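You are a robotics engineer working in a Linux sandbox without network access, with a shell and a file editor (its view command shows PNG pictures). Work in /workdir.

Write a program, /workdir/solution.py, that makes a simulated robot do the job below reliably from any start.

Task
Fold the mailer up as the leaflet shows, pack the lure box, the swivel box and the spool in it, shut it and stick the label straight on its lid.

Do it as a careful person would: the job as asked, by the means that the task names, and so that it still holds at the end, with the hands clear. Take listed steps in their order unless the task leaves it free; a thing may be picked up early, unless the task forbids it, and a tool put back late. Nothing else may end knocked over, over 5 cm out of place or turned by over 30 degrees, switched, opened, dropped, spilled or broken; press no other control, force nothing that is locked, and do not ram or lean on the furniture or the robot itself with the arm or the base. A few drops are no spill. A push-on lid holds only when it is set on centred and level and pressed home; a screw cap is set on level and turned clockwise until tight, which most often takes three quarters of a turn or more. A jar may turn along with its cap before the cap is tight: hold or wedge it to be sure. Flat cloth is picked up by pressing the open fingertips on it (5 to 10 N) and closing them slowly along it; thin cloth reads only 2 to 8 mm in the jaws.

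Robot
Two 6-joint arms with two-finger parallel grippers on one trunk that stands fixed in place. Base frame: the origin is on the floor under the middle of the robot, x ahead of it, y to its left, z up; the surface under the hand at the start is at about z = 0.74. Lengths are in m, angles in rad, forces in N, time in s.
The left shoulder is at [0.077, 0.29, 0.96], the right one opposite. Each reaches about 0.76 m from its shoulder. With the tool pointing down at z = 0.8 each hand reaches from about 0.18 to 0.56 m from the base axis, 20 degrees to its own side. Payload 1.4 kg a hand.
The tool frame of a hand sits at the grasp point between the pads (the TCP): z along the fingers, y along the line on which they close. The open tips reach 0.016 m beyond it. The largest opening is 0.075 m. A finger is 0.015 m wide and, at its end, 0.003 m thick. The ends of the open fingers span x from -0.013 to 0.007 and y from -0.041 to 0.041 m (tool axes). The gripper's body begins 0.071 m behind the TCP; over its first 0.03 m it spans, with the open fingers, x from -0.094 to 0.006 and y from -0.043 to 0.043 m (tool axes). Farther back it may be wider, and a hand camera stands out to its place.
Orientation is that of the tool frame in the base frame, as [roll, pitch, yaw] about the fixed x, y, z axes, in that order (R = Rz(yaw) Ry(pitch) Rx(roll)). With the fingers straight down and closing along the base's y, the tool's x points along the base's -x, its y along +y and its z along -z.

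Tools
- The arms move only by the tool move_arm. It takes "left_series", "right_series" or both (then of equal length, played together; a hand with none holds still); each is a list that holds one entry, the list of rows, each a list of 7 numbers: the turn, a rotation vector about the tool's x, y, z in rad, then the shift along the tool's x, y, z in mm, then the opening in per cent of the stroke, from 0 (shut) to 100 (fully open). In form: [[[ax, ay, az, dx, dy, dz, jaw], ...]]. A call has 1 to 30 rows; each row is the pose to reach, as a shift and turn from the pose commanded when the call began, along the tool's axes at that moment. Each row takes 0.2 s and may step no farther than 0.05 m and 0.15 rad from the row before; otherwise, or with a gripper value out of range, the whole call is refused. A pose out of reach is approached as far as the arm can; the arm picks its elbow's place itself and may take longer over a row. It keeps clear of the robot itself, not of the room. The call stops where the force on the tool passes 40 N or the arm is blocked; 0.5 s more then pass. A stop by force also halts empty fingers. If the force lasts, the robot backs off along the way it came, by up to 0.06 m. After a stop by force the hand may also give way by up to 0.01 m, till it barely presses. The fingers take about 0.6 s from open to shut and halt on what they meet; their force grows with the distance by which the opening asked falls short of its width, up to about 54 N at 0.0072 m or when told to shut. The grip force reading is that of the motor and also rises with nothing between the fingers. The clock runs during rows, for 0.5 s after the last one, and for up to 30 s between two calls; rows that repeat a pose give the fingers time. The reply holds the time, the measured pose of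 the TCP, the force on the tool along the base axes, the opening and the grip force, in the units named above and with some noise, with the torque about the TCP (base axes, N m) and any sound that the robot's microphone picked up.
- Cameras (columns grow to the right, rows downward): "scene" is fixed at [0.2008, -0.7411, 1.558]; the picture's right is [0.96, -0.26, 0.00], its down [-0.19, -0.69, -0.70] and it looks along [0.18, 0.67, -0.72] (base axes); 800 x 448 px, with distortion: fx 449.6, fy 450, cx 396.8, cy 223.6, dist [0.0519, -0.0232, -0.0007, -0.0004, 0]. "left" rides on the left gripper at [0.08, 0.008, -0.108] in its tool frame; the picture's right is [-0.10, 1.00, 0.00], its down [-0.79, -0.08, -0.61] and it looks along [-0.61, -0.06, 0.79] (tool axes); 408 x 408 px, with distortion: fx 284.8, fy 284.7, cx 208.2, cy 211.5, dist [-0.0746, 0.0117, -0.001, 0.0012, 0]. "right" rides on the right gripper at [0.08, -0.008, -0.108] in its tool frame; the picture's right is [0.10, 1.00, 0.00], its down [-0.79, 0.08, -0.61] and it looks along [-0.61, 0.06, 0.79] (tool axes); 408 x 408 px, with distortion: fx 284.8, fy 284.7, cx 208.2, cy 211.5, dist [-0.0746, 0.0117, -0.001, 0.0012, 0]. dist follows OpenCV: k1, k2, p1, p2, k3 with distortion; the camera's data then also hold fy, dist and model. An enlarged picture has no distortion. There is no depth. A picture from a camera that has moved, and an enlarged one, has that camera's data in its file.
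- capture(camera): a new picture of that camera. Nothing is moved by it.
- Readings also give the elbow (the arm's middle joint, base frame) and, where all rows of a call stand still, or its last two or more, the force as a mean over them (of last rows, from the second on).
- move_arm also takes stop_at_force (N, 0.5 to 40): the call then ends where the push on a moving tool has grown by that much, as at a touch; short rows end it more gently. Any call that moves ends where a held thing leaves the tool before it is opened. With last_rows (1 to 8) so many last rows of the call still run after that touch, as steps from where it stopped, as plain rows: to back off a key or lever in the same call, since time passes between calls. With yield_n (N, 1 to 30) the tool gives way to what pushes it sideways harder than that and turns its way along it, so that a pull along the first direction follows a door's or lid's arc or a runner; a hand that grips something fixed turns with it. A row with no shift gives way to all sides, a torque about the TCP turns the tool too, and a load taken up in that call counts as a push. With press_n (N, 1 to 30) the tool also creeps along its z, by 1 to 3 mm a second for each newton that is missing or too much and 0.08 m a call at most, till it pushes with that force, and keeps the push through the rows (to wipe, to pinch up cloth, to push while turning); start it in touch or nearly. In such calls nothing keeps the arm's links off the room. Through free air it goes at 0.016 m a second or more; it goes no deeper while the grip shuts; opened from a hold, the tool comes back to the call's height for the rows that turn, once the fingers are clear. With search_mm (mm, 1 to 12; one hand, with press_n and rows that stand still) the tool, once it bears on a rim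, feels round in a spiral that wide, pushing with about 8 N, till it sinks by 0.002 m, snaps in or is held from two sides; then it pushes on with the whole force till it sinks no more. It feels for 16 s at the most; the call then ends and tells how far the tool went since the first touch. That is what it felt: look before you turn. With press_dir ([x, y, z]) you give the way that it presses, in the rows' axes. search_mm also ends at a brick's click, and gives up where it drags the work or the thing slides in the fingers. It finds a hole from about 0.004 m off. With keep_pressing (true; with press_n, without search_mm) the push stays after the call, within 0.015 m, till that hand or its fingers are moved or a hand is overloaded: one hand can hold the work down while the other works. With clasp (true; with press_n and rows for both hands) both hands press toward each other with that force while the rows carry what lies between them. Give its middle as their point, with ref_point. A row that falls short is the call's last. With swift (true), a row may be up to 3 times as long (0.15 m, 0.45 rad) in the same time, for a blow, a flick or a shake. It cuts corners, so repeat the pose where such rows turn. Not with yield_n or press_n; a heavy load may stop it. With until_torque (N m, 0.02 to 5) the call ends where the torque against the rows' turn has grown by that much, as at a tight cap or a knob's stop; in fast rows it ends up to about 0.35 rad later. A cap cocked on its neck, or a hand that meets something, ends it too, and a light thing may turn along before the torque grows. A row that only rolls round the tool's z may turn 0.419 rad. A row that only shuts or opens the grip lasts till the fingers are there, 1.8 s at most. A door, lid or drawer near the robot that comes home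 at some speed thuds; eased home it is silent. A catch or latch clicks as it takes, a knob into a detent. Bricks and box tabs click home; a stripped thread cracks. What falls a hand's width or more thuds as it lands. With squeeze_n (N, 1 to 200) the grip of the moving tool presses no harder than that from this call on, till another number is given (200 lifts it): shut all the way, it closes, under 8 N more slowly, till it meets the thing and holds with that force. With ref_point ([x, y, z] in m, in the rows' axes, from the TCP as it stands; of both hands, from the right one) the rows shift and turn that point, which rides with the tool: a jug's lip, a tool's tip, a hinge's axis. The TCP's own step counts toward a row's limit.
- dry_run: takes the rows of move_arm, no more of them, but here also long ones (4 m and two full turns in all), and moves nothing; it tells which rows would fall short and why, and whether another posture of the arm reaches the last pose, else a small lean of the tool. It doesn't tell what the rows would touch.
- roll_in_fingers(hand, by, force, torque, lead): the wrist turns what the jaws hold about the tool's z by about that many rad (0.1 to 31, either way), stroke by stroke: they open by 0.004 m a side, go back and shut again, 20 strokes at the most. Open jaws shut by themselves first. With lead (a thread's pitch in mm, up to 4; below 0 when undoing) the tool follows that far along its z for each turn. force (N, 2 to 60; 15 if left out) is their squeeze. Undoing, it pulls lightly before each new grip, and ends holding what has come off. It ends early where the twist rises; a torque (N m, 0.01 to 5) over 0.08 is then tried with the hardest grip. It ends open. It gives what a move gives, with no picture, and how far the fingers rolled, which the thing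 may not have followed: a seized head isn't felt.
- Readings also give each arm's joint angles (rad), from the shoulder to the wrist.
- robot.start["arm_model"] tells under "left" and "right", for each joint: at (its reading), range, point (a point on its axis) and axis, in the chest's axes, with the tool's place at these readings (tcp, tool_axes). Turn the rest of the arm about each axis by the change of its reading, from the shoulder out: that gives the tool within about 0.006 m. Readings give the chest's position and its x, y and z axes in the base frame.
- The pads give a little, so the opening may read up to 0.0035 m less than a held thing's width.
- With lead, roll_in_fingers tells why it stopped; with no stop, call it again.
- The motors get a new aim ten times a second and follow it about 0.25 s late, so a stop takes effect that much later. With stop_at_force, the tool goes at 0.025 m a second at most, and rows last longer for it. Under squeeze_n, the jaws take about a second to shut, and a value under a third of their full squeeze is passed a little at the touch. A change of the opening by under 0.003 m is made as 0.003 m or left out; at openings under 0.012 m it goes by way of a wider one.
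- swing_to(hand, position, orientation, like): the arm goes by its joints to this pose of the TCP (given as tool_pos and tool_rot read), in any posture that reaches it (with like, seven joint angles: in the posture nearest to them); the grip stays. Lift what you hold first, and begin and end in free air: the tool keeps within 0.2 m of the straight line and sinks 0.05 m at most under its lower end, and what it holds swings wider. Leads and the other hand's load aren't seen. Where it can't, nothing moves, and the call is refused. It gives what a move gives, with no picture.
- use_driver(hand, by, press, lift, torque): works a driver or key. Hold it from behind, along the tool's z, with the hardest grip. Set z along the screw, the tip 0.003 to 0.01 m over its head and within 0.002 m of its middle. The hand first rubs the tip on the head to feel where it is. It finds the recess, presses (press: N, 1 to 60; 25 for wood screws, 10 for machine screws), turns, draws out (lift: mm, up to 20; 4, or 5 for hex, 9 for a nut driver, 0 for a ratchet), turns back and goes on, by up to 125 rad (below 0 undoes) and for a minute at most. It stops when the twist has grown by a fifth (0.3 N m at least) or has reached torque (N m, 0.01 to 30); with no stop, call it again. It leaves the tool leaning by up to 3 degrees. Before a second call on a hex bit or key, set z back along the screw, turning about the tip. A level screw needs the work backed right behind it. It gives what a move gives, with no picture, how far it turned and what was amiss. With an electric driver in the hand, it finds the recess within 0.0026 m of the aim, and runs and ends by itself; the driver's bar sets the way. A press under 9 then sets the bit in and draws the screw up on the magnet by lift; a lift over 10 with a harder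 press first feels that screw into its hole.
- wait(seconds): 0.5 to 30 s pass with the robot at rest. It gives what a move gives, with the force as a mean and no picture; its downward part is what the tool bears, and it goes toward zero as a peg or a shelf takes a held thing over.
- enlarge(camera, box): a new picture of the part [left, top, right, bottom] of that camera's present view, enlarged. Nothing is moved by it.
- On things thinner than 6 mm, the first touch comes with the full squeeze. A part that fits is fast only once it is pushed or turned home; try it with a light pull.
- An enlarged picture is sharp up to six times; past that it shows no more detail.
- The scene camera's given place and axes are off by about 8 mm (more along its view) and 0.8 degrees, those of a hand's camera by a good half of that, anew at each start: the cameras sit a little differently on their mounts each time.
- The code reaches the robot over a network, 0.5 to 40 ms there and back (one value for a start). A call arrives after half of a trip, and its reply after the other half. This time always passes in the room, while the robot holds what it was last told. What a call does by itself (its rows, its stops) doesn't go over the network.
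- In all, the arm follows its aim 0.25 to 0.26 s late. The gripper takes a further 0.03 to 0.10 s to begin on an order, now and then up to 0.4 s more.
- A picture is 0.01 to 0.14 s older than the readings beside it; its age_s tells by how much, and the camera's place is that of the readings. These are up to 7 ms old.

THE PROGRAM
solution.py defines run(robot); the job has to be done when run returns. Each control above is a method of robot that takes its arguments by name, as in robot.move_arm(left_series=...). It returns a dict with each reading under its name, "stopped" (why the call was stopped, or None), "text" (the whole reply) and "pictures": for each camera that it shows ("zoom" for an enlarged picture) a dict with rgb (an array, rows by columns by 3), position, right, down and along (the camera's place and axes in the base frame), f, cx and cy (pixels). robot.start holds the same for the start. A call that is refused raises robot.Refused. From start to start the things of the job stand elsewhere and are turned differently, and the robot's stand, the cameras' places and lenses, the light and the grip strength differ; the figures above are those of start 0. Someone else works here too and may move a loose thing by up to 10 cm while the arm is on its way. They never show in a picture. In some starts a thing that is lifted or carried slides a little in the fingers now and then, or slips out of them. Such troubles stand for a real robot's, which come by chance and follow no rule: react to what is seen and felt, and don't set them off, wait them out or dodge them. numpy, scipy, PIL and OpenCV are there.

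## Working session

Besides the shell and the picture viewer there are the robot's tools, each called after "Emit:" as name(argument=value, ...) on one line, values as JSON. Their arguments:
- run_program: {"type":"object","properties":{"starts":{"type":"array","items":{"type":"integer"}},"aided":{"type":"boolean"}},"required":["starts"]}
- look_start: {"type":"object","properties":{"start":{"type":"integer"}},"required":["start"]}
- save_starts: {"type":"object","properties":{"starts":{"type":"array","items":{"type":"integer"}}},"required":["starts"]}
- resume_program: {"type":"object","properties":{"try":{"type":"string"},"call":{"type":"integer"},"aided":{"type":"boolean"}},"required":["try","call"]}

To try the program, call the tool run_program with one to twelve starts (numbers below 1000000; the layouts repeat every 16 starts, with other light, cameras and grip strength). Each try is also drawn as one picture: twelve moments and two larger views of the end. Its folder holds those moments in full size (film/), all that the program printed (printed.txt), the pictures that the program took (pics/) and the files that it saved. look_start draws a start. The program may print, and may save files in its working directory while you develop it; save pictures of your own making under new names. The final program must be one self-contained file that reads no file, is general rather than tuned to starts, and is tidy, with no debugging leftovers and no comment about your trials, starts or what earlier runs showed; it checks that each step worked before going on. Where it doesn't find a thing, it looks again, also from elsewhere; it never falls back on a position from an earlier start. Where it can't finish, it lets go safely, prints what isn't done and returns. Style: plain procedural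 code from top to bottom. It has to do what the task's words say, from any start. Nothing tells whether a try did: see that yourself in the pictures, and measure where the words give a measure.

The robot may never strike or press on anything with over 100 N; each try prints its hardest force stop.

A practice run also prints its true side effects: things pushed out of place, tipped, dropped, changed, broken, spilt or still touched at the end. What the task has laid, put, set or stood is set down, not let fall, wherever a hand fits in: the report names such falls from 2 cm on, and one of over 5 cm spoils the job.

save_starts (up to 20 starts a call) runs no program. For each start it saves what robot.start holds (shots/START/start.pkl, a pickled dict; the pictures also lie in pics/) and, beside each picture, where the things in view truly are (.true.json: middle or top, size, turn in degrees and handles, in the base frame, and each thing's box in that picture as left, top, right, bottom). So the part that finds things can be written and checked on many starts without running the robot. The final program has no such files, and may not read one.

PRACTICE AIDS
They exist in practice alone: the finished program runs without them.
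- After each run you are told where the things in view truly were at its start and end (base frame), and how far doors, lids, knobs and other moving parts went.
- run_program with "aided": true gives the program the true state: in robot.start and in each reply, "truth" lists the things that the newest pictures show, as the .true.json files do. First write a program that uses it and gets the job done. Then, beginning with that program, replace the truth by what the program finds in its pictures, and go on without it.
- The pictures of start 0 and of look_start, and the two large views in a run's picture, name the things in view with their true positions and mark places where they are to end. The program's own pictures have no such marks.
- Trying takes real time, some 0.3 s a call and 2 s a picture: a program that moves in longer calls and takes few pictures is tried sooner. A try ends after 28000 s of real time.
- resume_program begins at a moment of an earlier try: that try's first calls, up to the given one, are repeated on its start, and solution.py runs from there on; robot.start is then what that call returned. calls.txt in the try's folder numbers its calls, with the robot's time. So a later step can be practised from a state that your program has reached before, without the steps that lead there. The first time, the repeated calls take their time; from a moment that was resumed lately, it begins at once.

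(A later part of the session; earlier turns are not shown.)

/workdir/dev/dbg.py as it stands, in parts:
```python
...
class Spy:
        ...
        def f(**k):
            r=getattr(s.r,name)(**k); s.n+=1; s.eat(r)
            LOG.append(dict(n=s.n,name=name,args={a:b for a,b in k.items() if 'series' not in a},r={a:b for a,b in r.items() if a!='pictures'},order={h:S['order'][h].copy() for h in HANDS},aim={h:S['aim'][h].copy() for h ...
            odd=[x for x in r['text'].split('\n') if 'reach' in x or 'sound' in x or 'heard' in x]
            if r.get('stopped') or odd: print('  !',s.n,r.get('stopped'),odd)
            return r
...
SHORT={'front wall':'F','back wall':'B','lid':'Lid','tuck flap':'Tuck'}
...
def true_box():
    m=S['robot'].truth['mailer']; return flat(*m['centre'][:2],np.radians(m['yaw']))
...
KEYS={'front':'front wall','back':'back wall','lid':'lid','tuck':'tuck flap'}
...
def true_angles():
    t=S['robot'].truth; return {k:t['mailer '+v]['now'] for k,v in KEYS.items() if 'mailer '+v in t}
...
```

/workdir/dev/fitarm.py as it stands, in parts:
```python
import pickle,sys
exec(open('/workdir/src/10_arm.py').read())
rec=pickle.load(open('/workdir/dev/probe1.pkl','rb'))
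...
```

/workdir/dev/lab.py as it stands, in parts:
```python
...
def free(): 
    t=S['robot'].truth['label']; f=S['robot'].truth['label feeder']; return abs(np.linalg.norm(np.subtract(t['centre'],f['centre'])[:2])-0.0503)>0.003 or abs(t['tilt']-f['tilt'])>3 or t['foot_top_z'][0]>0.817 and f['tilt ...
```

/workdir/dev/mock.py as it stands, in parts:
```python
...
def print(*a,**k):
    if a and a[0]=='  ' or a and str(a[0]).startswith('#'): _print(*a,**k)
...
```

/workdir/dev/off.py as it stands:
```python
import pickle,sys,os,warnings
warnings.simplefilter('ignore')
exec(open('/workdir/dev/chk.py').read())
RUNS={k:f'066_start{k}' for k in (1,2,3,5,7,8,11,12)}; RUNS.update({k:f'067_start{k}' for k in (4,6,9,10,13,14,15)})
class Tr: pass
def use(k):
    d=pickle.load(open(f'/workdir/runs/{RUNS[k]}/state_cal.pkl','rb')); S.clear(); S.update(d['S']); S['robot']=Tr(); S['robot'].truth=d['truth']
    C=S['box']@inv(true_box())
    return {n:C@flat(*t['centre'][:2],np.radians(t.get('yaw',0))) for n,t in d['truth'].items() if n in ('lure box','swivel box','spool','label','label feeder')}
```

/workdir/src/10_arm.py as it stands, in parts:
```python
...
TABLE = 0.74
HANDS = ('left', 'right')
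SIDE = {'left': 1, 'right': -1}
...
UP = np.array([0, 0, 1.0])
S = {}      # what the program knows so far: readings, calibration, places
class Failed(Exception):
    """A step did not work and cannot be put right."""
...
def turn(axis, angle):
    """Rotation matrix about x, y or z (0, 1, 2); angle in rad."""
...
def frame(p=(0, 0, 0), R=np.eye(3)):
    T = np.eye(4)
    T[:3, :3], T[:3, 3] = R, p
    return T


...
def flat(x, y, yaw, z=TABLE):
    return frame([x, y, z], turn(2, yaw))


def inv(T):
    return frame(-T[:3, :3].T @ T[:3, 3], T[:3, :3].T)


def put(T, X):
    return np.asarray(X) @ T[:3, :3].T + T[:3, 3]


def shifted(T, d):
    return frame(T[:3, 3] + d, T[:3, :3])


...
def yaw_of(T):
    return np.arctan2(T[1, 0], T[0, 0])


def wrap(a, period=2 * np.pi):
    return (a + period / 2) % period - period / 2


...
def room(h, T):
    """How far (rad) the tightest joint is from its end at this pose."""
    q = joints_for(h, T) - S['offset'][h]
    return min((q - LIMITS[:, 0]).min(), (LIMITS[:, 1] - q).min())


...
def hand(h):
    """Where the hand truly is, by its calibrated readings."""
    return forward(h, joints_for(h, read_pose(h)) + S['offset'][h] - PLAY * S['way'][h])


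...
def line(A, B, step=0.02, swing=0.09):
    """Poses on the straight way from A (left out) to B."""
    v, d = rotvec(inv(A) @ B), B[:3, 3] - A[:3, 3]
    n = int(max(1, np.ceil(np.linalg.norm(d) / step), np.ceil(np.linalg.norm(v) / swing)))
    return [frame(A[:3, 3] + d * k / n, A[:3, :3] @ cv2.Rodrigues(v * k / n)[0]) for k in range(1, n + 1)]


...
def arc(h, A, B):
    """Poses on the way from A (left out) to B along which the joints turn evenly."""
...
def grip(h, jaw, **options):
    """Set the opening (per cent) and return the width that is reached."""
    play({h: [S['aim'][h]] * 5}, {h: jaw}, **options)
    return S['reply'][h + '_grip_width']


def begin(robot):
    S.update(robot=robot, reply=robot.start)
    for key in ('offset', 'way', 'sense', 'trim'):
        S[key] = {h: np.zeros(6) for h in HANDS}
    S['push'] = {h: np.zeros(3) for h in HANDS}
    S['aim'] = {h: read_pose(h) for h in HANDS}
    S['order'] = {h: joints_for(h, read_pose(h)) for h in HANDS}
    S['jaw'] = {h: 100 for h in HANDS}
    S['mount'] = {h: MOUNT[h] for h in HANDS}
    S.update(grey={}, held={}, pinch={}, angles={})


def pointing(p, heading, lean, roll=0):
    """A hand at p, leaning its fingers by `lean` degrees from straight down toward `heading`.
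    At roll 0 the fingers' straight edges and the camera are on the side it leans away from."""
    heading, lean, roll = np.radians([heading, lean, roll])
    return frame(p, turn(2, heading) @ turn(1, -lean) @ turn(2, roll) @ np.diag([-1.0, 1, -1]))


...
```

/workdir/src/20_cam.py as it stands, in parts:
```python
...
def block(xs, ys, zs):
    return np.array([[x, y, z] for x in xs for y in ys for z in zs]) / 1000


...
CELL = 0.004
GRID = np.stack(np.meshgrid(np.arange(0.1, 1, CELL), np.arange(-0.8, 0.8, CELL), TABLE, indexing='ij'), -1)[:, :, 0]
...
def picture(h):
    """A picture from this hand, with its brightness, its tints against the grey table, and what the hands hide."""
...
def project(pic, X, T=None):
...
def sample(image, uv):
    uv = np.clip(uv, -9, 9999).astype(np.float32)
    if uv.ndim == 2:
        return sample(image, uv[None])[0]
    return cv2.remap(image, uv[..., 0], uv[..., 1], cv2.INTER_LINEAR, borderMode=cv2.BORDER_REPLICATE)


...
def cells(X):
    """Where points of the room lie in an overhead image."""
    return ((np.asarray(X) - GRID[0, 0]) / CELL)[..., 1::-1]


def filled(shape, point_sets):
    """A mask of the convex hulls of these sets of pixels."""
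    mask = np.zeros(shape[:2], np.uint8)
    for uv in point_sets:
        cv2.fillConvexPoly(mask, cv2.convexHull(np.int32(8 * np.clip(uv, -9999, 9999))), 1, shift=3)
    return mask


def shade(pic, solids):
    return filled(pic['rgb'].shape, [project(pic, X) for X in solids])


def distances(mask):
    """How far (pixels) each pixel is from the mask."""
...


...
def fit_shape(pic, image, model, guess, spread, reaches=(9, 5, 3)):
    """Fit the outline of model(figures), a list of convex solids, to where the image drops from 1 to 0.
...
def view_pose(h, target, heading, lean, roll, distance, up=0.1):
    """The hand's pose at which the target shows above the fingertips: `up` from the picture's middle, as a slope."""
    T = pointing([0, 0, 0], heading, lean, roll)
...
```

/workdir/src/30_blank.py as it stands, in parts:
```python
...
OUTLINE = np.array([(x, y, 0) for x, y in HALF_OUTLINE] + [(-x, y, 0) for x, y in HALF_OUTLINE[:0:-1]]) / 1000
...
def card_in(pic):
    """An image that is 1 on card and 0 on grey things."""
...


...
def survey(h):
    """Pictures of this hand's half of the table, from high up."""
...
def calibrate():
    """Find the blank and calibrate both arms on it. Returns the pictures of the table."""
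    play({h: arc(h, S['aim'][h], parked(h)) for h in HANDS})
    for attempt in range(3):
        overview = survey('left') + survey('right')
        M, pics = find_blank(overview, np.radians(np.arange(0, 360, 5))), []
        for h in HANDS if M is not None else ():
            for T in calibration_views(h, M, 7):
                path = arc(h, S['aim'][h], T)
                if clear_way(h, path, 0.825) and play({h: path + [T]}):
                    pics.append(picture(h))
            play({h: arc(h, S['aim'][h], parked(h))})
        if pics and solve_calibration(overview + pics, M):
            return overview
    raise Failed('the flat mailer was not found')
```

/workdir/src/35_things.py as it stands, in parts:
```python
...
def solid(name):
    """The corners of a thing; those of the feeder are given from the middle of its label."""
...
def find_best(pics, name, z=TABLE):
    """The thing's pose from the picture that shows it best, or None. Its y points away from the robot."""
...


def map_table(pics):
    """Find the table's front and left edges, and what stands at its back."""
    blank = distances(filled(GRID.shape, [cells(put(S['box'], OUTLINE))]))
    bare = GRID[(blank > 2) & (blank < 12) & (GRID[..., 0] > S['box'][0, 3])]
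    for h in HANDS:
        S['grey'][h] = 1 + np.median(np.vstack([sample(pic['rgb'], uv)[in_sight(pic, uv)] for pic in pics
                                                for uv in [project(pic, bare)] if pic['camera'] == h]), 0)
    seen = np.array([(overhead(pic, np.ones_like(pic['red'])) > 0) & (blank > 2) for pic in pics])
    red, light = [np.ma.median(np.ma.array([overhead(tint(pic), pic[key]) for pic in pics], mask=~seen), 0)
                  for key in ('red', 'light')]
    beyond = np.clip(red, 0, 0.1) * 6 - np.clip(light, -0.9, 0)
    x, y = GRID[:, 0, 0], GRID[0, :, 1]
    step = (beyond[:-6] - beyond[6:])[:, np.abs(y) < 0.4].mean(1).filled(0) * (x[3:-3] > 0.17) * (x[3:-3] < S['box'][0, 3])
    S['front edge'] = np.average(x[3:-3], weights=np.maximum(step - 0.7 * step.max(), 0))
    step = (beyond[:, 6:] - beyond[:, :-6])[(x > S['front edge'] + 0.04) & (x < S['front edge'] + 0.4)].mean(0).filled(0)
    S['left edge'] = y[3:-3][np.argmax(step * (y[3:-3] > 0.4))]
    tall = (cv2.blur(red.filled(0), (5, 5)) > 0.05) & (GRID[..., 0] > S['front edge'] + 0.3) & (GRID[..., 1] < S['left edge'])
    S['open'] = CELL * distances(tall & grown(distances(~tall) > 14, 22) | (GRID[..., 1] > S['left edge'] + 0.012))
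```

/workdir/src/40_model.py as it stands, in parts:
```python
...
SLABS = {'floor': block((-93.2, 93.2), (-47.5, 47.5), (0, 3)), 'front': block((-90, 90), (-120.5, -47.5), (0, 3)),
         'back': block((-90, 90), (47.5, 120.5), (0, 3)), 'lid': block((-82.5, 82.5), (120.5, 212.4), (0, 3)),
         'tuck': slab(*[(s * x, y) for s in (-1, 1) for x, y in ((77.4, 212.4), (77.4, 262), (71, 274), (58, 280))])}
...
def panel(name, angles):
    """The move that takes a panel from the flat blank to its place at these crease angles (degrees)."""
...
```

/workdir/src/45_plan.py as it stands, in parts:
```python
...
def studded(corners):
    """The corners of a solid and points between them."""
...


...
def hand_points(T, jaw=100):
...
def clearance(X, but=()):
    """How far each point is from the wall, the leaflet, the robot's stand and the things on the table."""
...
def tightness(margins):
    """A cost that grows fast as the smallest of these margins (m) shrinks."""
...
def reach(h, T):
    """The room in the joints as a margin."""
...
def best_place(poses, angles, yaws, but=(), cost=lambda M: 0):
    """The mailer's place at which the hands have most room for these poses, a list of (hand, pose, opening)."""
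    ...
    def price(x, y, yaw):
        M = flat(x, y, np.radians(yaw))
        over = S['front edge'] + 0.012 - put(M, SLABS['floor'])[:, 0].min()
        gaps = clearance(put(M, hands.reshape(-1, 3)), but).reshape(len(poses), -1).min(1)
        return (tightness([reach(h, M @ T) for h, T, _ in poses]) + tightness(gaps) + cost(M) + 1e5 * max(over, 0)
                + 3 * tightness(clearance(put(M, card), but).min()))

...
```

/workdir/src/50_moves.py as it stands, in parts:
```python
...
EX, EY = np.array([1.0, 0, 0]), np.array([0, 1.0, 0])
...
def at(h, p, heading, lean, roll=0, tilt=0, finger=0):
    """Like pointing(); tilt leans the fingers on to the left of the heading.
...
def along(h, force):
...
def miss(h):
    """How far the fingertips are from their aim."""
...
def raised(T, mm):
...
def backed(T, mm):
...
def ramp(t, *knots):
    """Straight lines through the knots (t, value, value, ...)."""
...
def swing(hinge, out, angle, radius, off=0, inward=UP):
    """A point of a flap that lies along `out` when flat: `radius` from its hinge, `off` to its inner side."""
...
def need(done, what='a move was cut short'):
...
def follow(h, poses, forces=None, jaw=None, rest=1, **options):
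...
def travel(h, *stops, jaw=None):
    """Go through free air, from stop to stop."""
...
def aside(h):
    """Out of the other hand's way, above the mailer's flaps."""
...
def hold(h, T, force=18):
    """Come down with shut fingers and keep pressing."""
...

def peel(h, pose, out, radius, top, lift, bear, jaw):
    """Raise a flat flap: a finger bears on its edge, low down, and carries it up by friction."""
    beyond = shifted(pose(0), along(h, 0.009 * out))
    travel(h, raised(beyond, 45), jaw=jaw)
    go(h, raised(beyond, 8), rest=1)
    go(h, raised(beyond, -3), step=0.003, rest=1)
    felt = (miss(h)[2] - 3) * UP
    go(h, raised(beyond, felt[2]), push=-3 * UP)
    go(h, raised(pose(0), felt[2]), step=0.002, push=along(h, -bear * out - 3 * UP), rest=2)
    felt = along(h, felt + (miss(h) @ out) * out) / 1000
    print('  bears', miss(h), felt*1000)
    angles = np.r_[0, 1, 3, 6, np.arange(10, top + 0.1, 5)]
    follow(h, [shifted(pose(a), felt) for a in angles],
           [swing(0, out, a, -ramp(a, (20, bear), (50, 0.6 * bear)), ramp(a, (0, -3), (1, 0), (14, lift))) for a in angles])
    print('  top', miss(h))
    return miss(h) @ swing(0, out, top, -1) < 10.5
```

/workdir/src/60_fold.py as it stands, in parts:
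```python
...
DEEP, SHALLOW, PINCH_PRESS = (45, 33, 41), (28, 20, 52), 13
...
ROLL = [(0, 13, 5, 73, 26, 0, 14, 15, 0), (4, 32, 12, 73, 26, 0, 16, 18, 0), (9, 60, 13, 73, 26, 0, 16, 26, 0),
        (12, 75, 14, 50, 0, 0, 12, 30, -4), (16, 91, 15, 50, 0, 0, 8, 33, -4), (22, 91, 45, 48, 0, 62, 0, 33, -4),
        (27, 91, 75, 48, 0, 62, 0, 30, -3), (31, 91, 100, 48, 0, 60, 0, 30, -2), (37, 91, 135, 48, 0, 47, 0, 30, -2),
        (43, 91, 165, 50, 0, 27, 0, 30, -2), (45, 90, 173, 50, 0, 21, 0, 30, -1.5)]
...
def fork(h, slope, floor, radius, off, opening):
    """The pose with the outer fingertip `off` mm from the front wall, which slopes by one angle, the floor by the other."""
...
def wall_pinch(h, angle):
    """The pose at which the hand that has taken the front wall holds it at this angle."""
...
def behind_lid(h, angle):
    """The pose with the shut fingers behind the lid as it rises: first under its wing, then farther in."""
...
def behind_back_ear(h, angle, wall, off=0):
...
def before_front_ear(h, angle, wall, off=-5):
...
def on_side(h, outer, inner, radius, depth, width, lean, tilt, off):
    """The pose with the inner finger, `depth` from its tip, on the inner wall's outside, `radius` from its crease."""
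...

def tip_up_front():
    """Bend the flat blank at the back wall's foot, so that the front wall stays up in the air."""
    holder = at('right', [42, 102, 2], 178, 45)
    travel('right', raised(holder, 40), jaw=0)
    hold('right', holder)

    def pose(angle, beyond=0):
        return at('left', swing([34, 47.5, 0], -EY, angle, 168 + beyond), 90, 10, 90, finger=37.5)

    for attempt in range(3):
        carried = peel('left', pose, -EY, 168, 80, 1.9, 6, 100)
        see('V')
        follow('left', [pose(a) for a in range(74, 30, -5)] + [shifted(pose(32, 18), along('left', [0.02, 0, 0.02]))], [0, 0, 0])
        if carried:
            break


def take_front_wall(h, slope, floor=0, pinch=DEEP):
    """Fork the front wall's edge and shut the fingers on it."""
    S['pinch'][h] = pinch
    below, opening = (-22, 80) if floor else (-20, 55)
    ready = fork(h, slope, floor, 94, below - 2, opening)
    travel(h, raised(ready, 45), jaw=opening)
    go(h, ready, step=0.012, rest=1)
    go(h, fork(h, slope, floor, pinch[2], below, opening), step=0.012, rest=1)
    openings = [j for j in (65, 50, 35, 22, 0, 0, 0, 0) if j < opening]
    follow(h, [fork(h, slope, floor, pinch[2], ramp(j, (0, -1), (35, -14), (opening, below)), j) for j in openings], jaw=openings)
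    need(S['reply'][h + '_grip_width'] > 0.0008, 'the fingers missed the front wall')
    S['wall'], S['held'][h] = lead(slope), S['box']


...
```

```bash
cd /workdir && cat > src/52_look.py <<'E'


# ---------------------------------------------------------------- looking

def view(h, target, headings, leans, distance, up=0.3):
    """A picture of the target, from the first of these directions (degrees) that the arm reaches with ease."""
    poses = [view_pose(h, target, heading, lean, 0, distance, up) for heading in headings for lean in leans]
    T = max(poses, key=lambda T: min(reach(h, T), clearance(hand_points(T)).min(), 0.025))
    play({h: arc(h, S['aim'][h], T) + [T]}, {h: 100}, {h: np.zeros(3)})
    return picture(h)


def bearing(h, p):
    """The direction (degrees) and the distance in which a point lies from the arm's foot."""
    away = np.asarray(p)[:2] - [0.06, 0.3 * SIDE[h]]
    return np.degrees(np.arctan2(away[1], away[0])), np.linalg.norm(away)


def seek(h, name, z=TABLE, near=None):
    """Find a thing: first near a pose, then all over this hand's half of the table."""
    if near is not None:
        heading, distance = bearing(h, near[:3, 3])
        for swing_by, away in ((0, 0.27), (-25, 0.36)):
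            pic = view(h, near[:3, 3], heading + SIDE[h] * (swing_by + np.array([0, -25, -50])),
                       ramp(distance, (0.45, 0), (0.65, 25)) + np.array([0, 12, -12, 24]), away)
            T = find_best([pic], name, z)
            if T is not None:
                return T
    T = find_best(survey(h), name, z)
    for x, y in product((0.16, 0.32), (0.5, 0.32, 0.14)):
        if T is None:
            p = [S['front edge'] + x, y * SIDE[h], z]
            T = find_best([view(h, p, bearing(h, p)[0] + np.array([0, 20, -20]), (5, 18, 30), 0.36)], name, z)
    need(T is not None, f'the {name} was not found')
    return T


def mailer_solids(M, angles):
    """The panels in the room. While the mailer is tipped up, it lies on its back wall."""
    base = M @ inv(panel('back', angles)) if S['tipped'] else M
    return [put(base @ panel(name, angles), corners) for name, corners in SLABS.items()]


def fit_mailer(pic, free, doubt):
    """Set the mailer's place and the free crease angles from a picture. False if the picture doesn't match."""
    card = card_in(pic)
    evidence = (2 * card - 1) * (pic['hidden'] == 0)
    guess = np.r_[0, 0, 0, [S['angles'].get(name, 0) for name in free]]
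    spread = np.r_[0.01 * doubt, 0.01 * doubt, 0.05 * doubt, [20] * len(free)]

    def state(v):
        return S['box'] @ flat(*v[:3], 0), {**S['angles'], **dict(zip(free, v[3:]))}

    def overlap(v):
        return evidence[shade(pic, mailer_solids(*state(v))) > 0].sum() - 15 * np.sum(((v - guess) / spread) ** 2)

    v, best = guess, overlap(guess)
    for scale in (2, 1, 1, 1, 0.5, 0.5, 0.5, 0.25, 0.25, 0.12, 0.12):
        for step in np.vstack([np.diag(spread), -np.diag(spread)]) * scale:
            score = overlap(v + step)
            if score > best:
                v, best = v + step, score
    v, share = fit_shape(pic, card, lambda v: mailer_solids(*state(v)), v, spread, (7, 4, 3))
    report_fit(pic, free, state(v), share)
    if share > 0.6:
        S['box'], S['angles'] = state(v)
    return share > 0.6


def look(h, *free, doubt=1):
    """Look at the mailer from this hand's side, and measure its place and these crease angles."""
    corners = np.vstack(mailer_solids(S['box'], S['angles']))
    target = (corners.min(0) + corners.max(0)) / 2
    lean = ramp(target[2] - TABLE, (0.05, 15), (0.11, 35))
    for turned in ((160, 145, 130), (125, 110, 140), (185, 170, 155)):
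        headings = np.degrees(yaw_of(S['box'])) + 90 - SIDE[h] * (np.array(turned) - 90)
        if fit_mailer(view(h, target, headings, (lean, lean + 10), 0.42), free, doubt):
            return [S['angles'][name] for name in free]
        doubt += 1.5
    raise Failed('the mailer does not look as it should')
E
cat > src/54_items.py <<'E'


# ---------------------------------------------------------------- picking up and setting down

PACK_LEAN = {'swivel box': 34, 'spool': 34, 'lure box': 22}


def opening_for(name):
    return min(SIZES[name][1] + 28, 75) / 0.75


def item_grasp(P, lean, tilt=0, skew=0):
    """The left hand's pose across an item that lies at P, leaning along the item's x."""
    return P @ pointing([0, 0, 0.007], skew, lean) @ frame(R=turn(0, np.radians(tilt)))


def grasp_margin(name, T):
    """How much room the left hand has to look at an item and to take it at this pose."""
    gap = clearance(hand_points(T, opening_for(name)), (name,)).min()
    return min(gap + 0.01, *(reach('left', X) for X in (T, raised(T, 45), backed(T, 70))))


def choose_grasp(name):
    """The easiest way to take an item: its margin, the item's turn about its middle, and item_grasp's figures."""
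    turns = np.radians(np.arange(0, 360, 20) if name == 'spool' else [0, 180])
    slants = [(0, 0)] if name == 'spool' else product((0, -10, 10, -18, 18), (0, -12, 12, -24, 24))
    return max((min(grasp_margin(name, item_grasp(S['place'][name] @ flat(0, 0, yaw, 0), lean, tilt, skew)), 0.03)
                - 0.0006 * (abs(tilt) + abs(skew)) - 0.0004 * abs(lean - PACK_LEAN[name]), yaw, (lean, tilt, skew))
               for tilt, skew in slants for yaw in turns for lean in (0, 11, 22, 34, 42))


def pick(name, figures):
    """Take an item that lies at its noted place. Returns the hand's pose in the item's frame, or None if it was missed."""
    h, P = 'left', S['place'][name]
    travel(h, raised(backed(item_grasp(P, *figures), 70), 20), jaw=100)
    go(h, S['aim'][h], rest=1)
    seen = find_best([picture(h)], name)
    if seen is None:
        return None
    turned = 0 if name == 'spool' else wrap(yaw_of(seen) - yaw_of(P), np.pi)
    S['place'][name] = flat(*seen[:2, 3], yaw_of(P) + turned)
    if np.linalg.norm(seen[:2, 3] - P[:2, 3]) > 0.025 or abs(turned) > 0.2:
        return None
    T = item_grasp(S['place'][name], *figures)
    go(h, raised(T, 32), jaw=opening_for(name), rest=1)
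    go(h, raised(T, -9), step=0.008, rest=1)
    felt = miss(h)[2] - 5
    if felt < 6:
        T = raised(T, felt)
        go(h, T, rest=1)
        width = grip(h, 0, squeeze_n=20)
        print('  pick', name, figures, 'felt', felt, 'width', width)
        if abs(1000 * width - SIZES[name][1]) < 5:
            return inv(S['place'][name]) @ T
    grip(h, opening_for(name), squeeze_n=200)
    go(h, raised(T, 50))
    return None


def set_aside(name, busy):
    """Move an item to where it is out of the way and easy to take for packing."""
    h = 'left'
    _, yaw, figures = choose_grasp(name)
    P = S['place'][name] = S['place'][name] @ flat(0, 0, yaw, 0)
    points, held = studded(solid(name)), inv(P) @ item_grasp(P, *figures[:2])
    spots = []
    for x, y in product(np.arange(S['front edge'] + 0.04, 0.72, 0.02), np.arange(0.06, S['left edge'] - 0.03, 0.02)):
        for turned in (0, -25, 25, -50, 50) if sample(busy, cells([[x, y, 0]]))[0] > 0.025 else ():
            Q = flat(x, y, np.radians(bearing(h, [x, y])[0] + turned))
            X = put(Q, points)
            margins = [sample(busy, cells(X)).min() - 0.01, clearance(X, (name,)).min() - 0.015, X[:, 0].min() - S['front edge']]
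            if min(margins) > -0.01:
                margins += [grasp_margin(name, Q @ held), grasp_margin(name, item_grasp(Q, PACK_LEAN[name]))]
                spots.append((tightness(margins) + np.linalg.norm(Q[:2, 3] - P[:2, 3]) + 0.001 * abs(turned), Q))
    need(spots, f'there is no room for the {name}')
    Q = min(spots, key=lambda spot: spot[0])[1]
    if pick(name, figures) is None:
        return
    go(h, raised(S['aim'][h], 45))
    if play({h: arc(h, S['aim'][h], raised(Q @ held, 45))}):
        move(h, raised(Q @ held, -3), step=0.008, rest=1)
        S['place'][name] = Q
    grip(h, opening_for(name), squeeze_n=200)
    go(h, raised(S['aim'][h], 50))


def clear_table(points):
    """Set aside the items that lie in the way; points is a list of sets of points that must stay free."""
    busy = CELL * distances(filled(GRID.shape, [cells(X) for X in points if len(X)]))
    for _ in range(8):
        in_way = [name for name in ITEMS if sample(busy, cells(put(S['place'][name], studded(solid(name))))).min() < 0.012]
        if not in_way:
            break
        name = max(in_way, key=lambda name: choose_grasp(name)[0])
        set_aside(name, busy)
        S['place'][name] = seek('left', name, near=S['place'][name])
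E
cat > src/56_slide.py <<'E'


# ---------------------------------------------------------------- sliding the blank into place
# Two fingertips push it, in opposite corners between an ear and a side flap.

def in_corners(M, corner, gap=0.006, z=(0, 0)):
    tips = {}
    for h, height in zip(HANDS, z):
        p = put(M, -SIDE[h] * np.array([*corner, 0]) * [0.1385 + gap, 0.055 + gap, 0]) + height * UP
        heading, distance = bearing(h, p)
        tips[h] = pointing(p, heading, ramp(distance, (0.2, 5), (0.3, 22), (0.5, 22), (0.64, 42)))
    return tips


def can_push(M, corner, margin):
    tips = in_corners(M, corner)
    return tips['left'][1, 3] - tips['right'][1, 3] > 0.075 and all(
        min(T[0, 3] - S['front edge'], reach(h, T), clearance(hand_points(T, 0), ITEMS).min()) > margin for h, T in tips.items())


def strokes_along(path, margin):
    """The corners and the poses of each stroke that pushes the blank along the path; none if that can't be done."""
    able = {corner: [can_push(M, corner, margin) for M in path] + [False] for corner in product((-1, 1), repeat=2)}
    strokes, first = [], 0
    for _ in range(4):
        end, corner = max((fits.index(False, first), corner) for corner, fits in able.items())
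        if end == len(path):
            return strokes + [(corner, path[first:])]
        if end < first + 3:
            break
        strokes.append((corner, path[first:end - 1]))
        first = end - 2
    return []


def plan_slide(goal, but):
    """The strokes of a way to the goal on which the blank stays on the table and clear of things."""
    middle = frame([0, 0.03, 0])
    a, b = [np.r_[(M @ middle)[:2, 3], yaw_of(M)] for M in (S['box'], goal)]
    short, ways = wrap(b[2] - a[2]), []
    vias = [(a + b)[:2] / 2] + list(product(S['front edge'] + np.arange(0.1, 0.27, 0.03), np.arange(-0.16, 0.13, 0.04)))
    for angle, via, share in product([short, short - 2 * np.pi * np.sign(short)][:1 + (abs(short) > 2.2)], vias, (0.1, 0.5)):
        knots = np.array([a, [*via, a[2] + share * angle], [*via, a[2] + (1 - share) * angle], [*b[:2], a[2] + angle]])
        run = np.r_[0, np.cumsum(np.linalg.norm(np.diff(knots, axis=0) * [1, 1, 0.15], axis=1) + 1e-6)]
        path = [flat(*ramp(t, *np.c_[run, knots])) @ inv(middle) for t in np.linspace(0, run[-1], int(run[-1] / 0.01) + 2)]
        gaps = clearance(np.vstack([put(M, OUTLINE) for M in path]), but).reshape(len(path), -1).min(1)
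        ways.append((0.05 * tightness(gaps) + run[-1], path))
    ways.sort(key=lambda way: way[0])
    for margin in (0.016, 0.008, -0.01):
        found = []
        for cost, path in ways[:60]:
            strokes = strokes_along(path, margin) if len(found) < 4 and cost < ways[0][0] + 2 else []
            found += [(cost + 0.1 * len(strokes), strokes)] if strokes else []
        if found:
            return min(found, key=lambda f: f[0])[1]
    raise Failed('the blank cannot be slid into place')


def push_blank(corner, path):
    def both(stops, step):
        count = max(len(line(S['aim'][h], stops[h], step)) for h in HANDS)
        length = {h: np.linalg.norm(stops[h][:3, 3] - S['aim'][h][:3, 3]) + 1e-6 for h in HANDS}
        return play({h: line(S['aim'][h], stops[h], length[h] / (count - 0.01)) + [stops[h]] for h in HANDS})

    above = in_corners(path[0], corner, 0.009, (0.045, 0.045))
    need(play({h: arc(h, S['aim'][h], above[h]) for h in HANDS}, {h: 0 for h in HANDS}))
    both(in_corners(path[0], corner, 0.009, (0.012, 0.012)), 0.02)
    both(in_corners(path[0], corner, 0.009, (-0.005, -0.005)), 0.004)
    z = np.array([hand(h)[2, 3] - TABLE for h in HANDS])
    print('  touch', z * 1000, [miss(h) for h in HANDS])
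    tips = [in_corners(path[0], corner, gap, z) for gap in (0.009, 0.005, 0, -0.004, -0.006)]
    tips += [in_corners(M, corner, -0.006, z) for M in path + path[-1:]]
    if play({h: [t[h] for t in tips] for h in HANDS}):
        S['box'] = path[-1]
        both(in_corners(path[-1], corner, 0.008, z + 0.001), 0.01)
    play({h: line(S['aim'][h], raised(S['aim'][h], 60)) for h in HANDS})


def slide_to(goal):
    for _ in range(7):
        if np.abs(put(goal, OUTLINE) - put(S['box'], OUTLINE)).max() < 0.012:
            return
        push_blank(*plan_slide(goal, ())[0])
        travel('left', aside('left'))
        look('right', doubt=2)
    need(np.abs(put(goal, OUTLINE) - put(S['box'], OUTLINE)).max() < 0.03, 'the blank did not slide into place')


def folding_poses():
    """The farthest poses of the folding work."""
    S['held'], S['pinch'] = {h: S['box'] for h in HANDS}, {h: DEEP for h in HANDS}
    poses = [('right', on_back_wall(), 0)] + [('left', at_front_edge(angle, 9), 100) for angle in (0, 25, 50, 80)]
    poses += [('left', fork('left', 34, 34, radius, -22, 80), 80) for radius in (94, 41)]
    poses += [('right', behind_lid('right', angle), 0) for angle in (25, 58, 80, 98)]
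    for h in HANDS:
        poses += [(h, T, 0) for T in (wall_pinch(h, 90), at(h, [156, 90, 6], 171, 50, -90), behind_back_ear(h, 125, 28),
                                      backed(before_front_ear(h, 0, 82, -16), 70), before_front_ear(h, 175, 82),
                                      shifted(on_side(h, *ramp(0, *ROLL)), along(h, 0.018 * EX)))]
        poses += [(h, fork(h, 86, 0, 96, -21, 55), 55)] + [(h, on_side(h, *ramp(t, *ROLL)), 60) for t in (9, 22, 31, 45)]
    return poses


def past_edge(M):
    """How far the blank's front edge is from the table's, where a finger is to lift it."""
    return put(M, [-0.034, -0.1205, 0])[0] - S['front edge']


def make_ready():
    """Bring the blank to where both hands can fold it, with the items out of the way."""
    goal = best_place(folding_poses(), {}, (-102, -92, -82), ITEMS, lambda M: tightness(abs(past_edge(M) + 0.002) - 0.01))
    hands = [hand_points(goal @ inv(S['box']) @ T, jaw) for _, T, jaw in folding_poses()]
    used = [X[X[:, 2] < TABLE + 0.035] for X in hands]
    for corner, path in plan_slide(goal, ITEMS):
        used += [put(M, corners) for M in path for corners in SLABS.values()]
        used += [T[:3, 3] + block((-12, 12), (-12, 12), (0,)) for M in path for T in in_corners(M, corner).values()]
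    return goal, used
E
python3 - <<'E'
p='/workdir/src/60_fold.py'; s=open(p).read()
i=s.index("def tip_up_front"); j=s.index("def take_front_wall")
s=s[:i]+'''def on_back_wall():
    return at('right', [42, 102, 2], 178, 45)


def at_front_edge(angle, beyond=0):
    """The pose with the near fingertip at the blank's front edge, as that rises about the back wall's foot."""
    return at('left', swing([34, 47.5, 0], -EY, angle, 168 + beyond), 90, ramp(angle, (20, 10), (65, 30)), 90, finger=37.5)


def lift_front_edge():
    """A finger bears on the blank's front edge, low down, and carries it up by friction."""
    h, beyond = 'left', at_front_edge(0, 9)
    travel(h, raised(beyond, 45), jaw=100)
    go(h, raised(beyond, 8), rest=1)
    go(h, raised(beyond, -5), step=0.003, rest=1)
    felt, press = (miss(h)[2] - 5) * UP, 3 * (past_edge(S['box']) > 0)
    go(h, raised(beyond, felt[2]), push=-press * UP)
    go(h, raised(at_front_edge(0), felt[2]), step=0.002, push=along(h, 6 * EY - press * UP), rest=2)
    felt = along(h, felt + miss(h)[1] * EY) / 1000
    print('  bears', miss(h), felt*1000)
    angles = np.r_[0, 1, 3, 6, np.arange(10, 81, 5)]
    follow(h, [shifted(at_front_edge(a), felt) for a in angles],
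           [swing(0, -EY, a, -ramp(a, (20, 6), (50, 3.6)), ramp(a, (0, -press), (1, 0), (14, 1.9))) for a in angles])
    print('  top', miss(h))
    follow(h, [at_front_edge(a) for a in range(74, 30, -5)] + [shifted(at_front_edge(32, 18), along(h, [0.02, 0, 0.02]))],
           [0, 0, 0])


def tip_up_front():
    """Bend the flat blank at the back wall's foot, so that the front wall stays up in the air."""
    travel('right', raised(on_back_wall(), 40), jaw=0)
    hold('right', on_back_wall())
    for _ in range(5):
        lift_front_edge()
        S['tipped'], S['angles']['back'] = True, 20
        if look('left', 'back')[0] > 20:
            return
    raise Failed('the front edge could not be lifted')


'''+s[j:]
open(p,'w').write(s)
p='/workdir/src/50_moves.py'; s=open(p).read()
s=s[:s.index("\n\ndef peel(")]
open(p,'w').write(s)
p='/workdir/src/10_arm.py'; s=open(p).read()
s=s.replace("S.update(grey={}, held={}, pinch={}, angles={})","S.update(grey={}, held={}, pinch={}, angles={}, place={}, tipped=False)")
open(p,'w').write(s)
E
cat >> dev/dbg.py <<'E'
def report_fit(pic,free,state,share):
    R=S['robot']
    if not hasattr(R,'n'): return
    M,ang=state; t=true_angles(); out=''
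    if 'mailer' in R.truth and 'C' in S:
        d=inv(M)@S['C']@true_flat(); out=f"err({d[0,3]*1000:.0f},{d[1,3]*1000:.0f},{np.degrees(yaw_of(d)):.1f})"
    print(f"  [{R.n}] look {pic['camera'][0]} {share:.2f} M({M[0,3]*1000:.0f},{M[1,3]*1000:.0f},{np.degrees(yaw_of(M)):.0f})",out,' '.join(f"{SHORT[KEYS[k]]}={ang[k]:.0f}/{t.get(k,-99):.0f}" for k in free))
    im=cv2.resize(pic['rgb'],None,fx=1.5,fy=1.5)[...,::-1].copy()
    for X in mailer_solids(M,ang): cv2.polylines(im,[cv2.convexHull(np.int32(8*(1.5*project(pic,X)+.25)))],True,(255,0,0),1,cv2.LINE_AA,3)
    cv2.imwrite(f'look{R.n:03d}.jpg',im)
    pickle.dump((dict(pic),free,{k:S[k] for k in ('box','angles','tipped')},t),open(f'look{R.n:03d}.pkl','wb'))
def true_flat():
    m=S['robot'].truth['mailer']; return true_box()@frame([0,0.0475*(np.cos(np.radians(m['tilt']))-1)*bool(S.get('tipped')),0])
E
cat > /tmp/m.py <<'E'
exec(open('/workdir/dev/off.py').read())
rows=[]
def pick(name,figures): print('    pick',name,figures,round(choose_grasp(name)[0]*1000),end=''); return 1
def go(*a,**k): pass
def play(*a,**k): return True
move=grip=go
def seek(h,name,near): print(' ->',near[:2,3]*1000,round(1000*grasp_margin(name,item_grasp(near,PACK_LEAN[name])))); return near
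for k in sorted(RUNS):
    tr=use(k); pics=S['overview']; map_table(pics); t=time.time(); S['tipped']=False
    S['place']={n:tr[n] for n in ITEMS}; S['place']['feeder']=raised(tr['label'],75); old=dict(S['place'])
    goal,used=make_ready(); st=plan_slide(goal,ITEMS); t1=time.time()-t
    print(k,[(c,len(p),round(np.degrees(yaw_of(p[-1])))) for c,p in st],'gap',round(1000*min(clearance(put(M,OUTLINE),ITEMS).min() for c,p in st for M in p)))
    clear_table(used); print('    t',round(t1,1),round(time.time()-t,1))
    im=np.zeros(GRID.shape,np.uint8); im[S['open']==0]=(0,90,0); im[filled(GRID.shape,[cells(X) for X in used if len(X)])>0]=(70,70,70)
    for M,c in ((S['box'],(0,128,255)),(goal,(255,255,255))): cv2.polylines(im,[np.int32(cells(put(M,OUTLINE)))],True,c)
    for P,c in ((old,(0,0,255)),(S['place'],(0,255,255))):
        for n,T in P.items(): cv2.polylines(im,[cv2.convexHull(np.int32(cells(put(T,solid(n)))))],True,c)
    im[int((S['front edge']-0.1)/CELL+.5)]=(255,0,0)
    im=im[::-1,::-1].copy(); cv2.putText(im,str(k),(5,20),0,0.6,(0,255,255)); rows.append(im)
rows.append(rows[0]*0)
cv2.imwrite('v/mos.png',np.vstack([np.hstack(rows[i:i+4]) for i in range(0,16,4)]))
E
timeout 550 python3 /tmp/m.py
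```

```text
1 [((1, 1), 30, -98)] gap 21
    pick swivel box (34, 0, 0) 30 -> [347.7 200. ] 48
    pick spool (34, 0, 0) 30 -> [507.7 280. ] 46
    pick lure box (34, 0, 0) 25 -> [547.7 380. ] 43
    t 1.2 4.8
2 [((1, -1), 13, -90)] gap 59
    pick spool (34, 0, 0) 30 -> [573.9 460. ] 35
    t 1.0 1.6
3 [((-1, 1), 12, 177), ((1, 1), 25, -100)] gap 15
    pick swivel box (34, 0, 0) 30 -> [546.1 360. ] 35
    pick spool (34, 0, 0) 30 -> [406.1 360. ] 72
    pick lure box (22, 10, 0) 24 -> [586.1 460. ] 42
    t 2.4 5.2
4 [((1, -1), 16, -90)] gap 29
    pick swivel box (34, 0, 0) 30 -> [626. 400.] 41
    t 1.0 2.3
5 [((1, 1), 18, -98)] gap 40
    pick swivel box (34, 0, 0) 30 -> [374.3 260. ] 48
    pick lure box (22, 0, 0) 30 -> [394.3 360. ] 48
    t 1.1 3.5
6 [((1, 1), 16, -92)] gap 21
    pick spool (34, 0, 0) 30 -> [553.9 400. ] 36
    pick lure box (22, 0, 0) 30 -> [373.9 500. ] 47
    t 1.1 3.2
7 [((-1, 1), 27, -175), ((1, 1), 22, -98)] gap 17
    pick swivel box (34, 0, 0) 30 -> [436.7 300. ] 35
    t 2.3 3.4
8 [((1, 1), 9, -96)] gap 20
    pick swivel box (34, 0, 0) 30 -> [489.4 360. ] 35
    pick spool (34, 0, 0) 30 -> [569.4 460. ] 35
    t 1.0 2.8
9 [((1, -1), 10, -90)] gap 44
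    pick swivel box (34, 0, 0) 30 -> [686.3 260. ] 27
    pick lure box (22, 0, 0) 30 -> [406.3 380. ] 122
    t 1.0 3.5
10 [((1, 1), 9, -94)] gap 44
    pick lure box (22, 0, 0) 30 -> [385.7 280. ] 104
    pick swivel box (34, 10, 0) 24 -> [525.7 320. ] 51
    t 0.9 3.4
11 [((-1, 1), 19, -175), ((1, 1), 25, -90)] gap 5
    pick lure box (22, 0, 0) 30 -> [586.9 400. ] 66
    pick spool (42, 0, 0) 27 -> [606.9 500. ] 39
    t 2.3 4.0
12 [((1, 1), 14, -94)] gap 9
    pick swivel box (34, 0, 0) 30 -> [554.4 420. ] 35
    pick spool (34, 0, 0) 30 -> [354.4 420. ] 41
    pick lure box (22, 0, 0) 30 -> [474.4 500. ] 47
    t 1.0 3.9
13 [((1, 1), 17, -96)] gap 25
    pick spool (34, 0, 0) 30 -> [618.6 320. ] 74
    t 1.0 2.2
14 [((1, 1), 11, -98)] gap 39
    pick spool (34, 0, 0) 30 -> [544.2 260. ] 36
    pick lure box (22, 0, 0) 29 -> [324.2 200. ] 59
    t 1.0 3.0
15 [((1, 1), 12, -94)] gap 50
    pick spool (34, 0, 0) 30 -> [348.3 260. ] 42
    t 1.0 2.0
```

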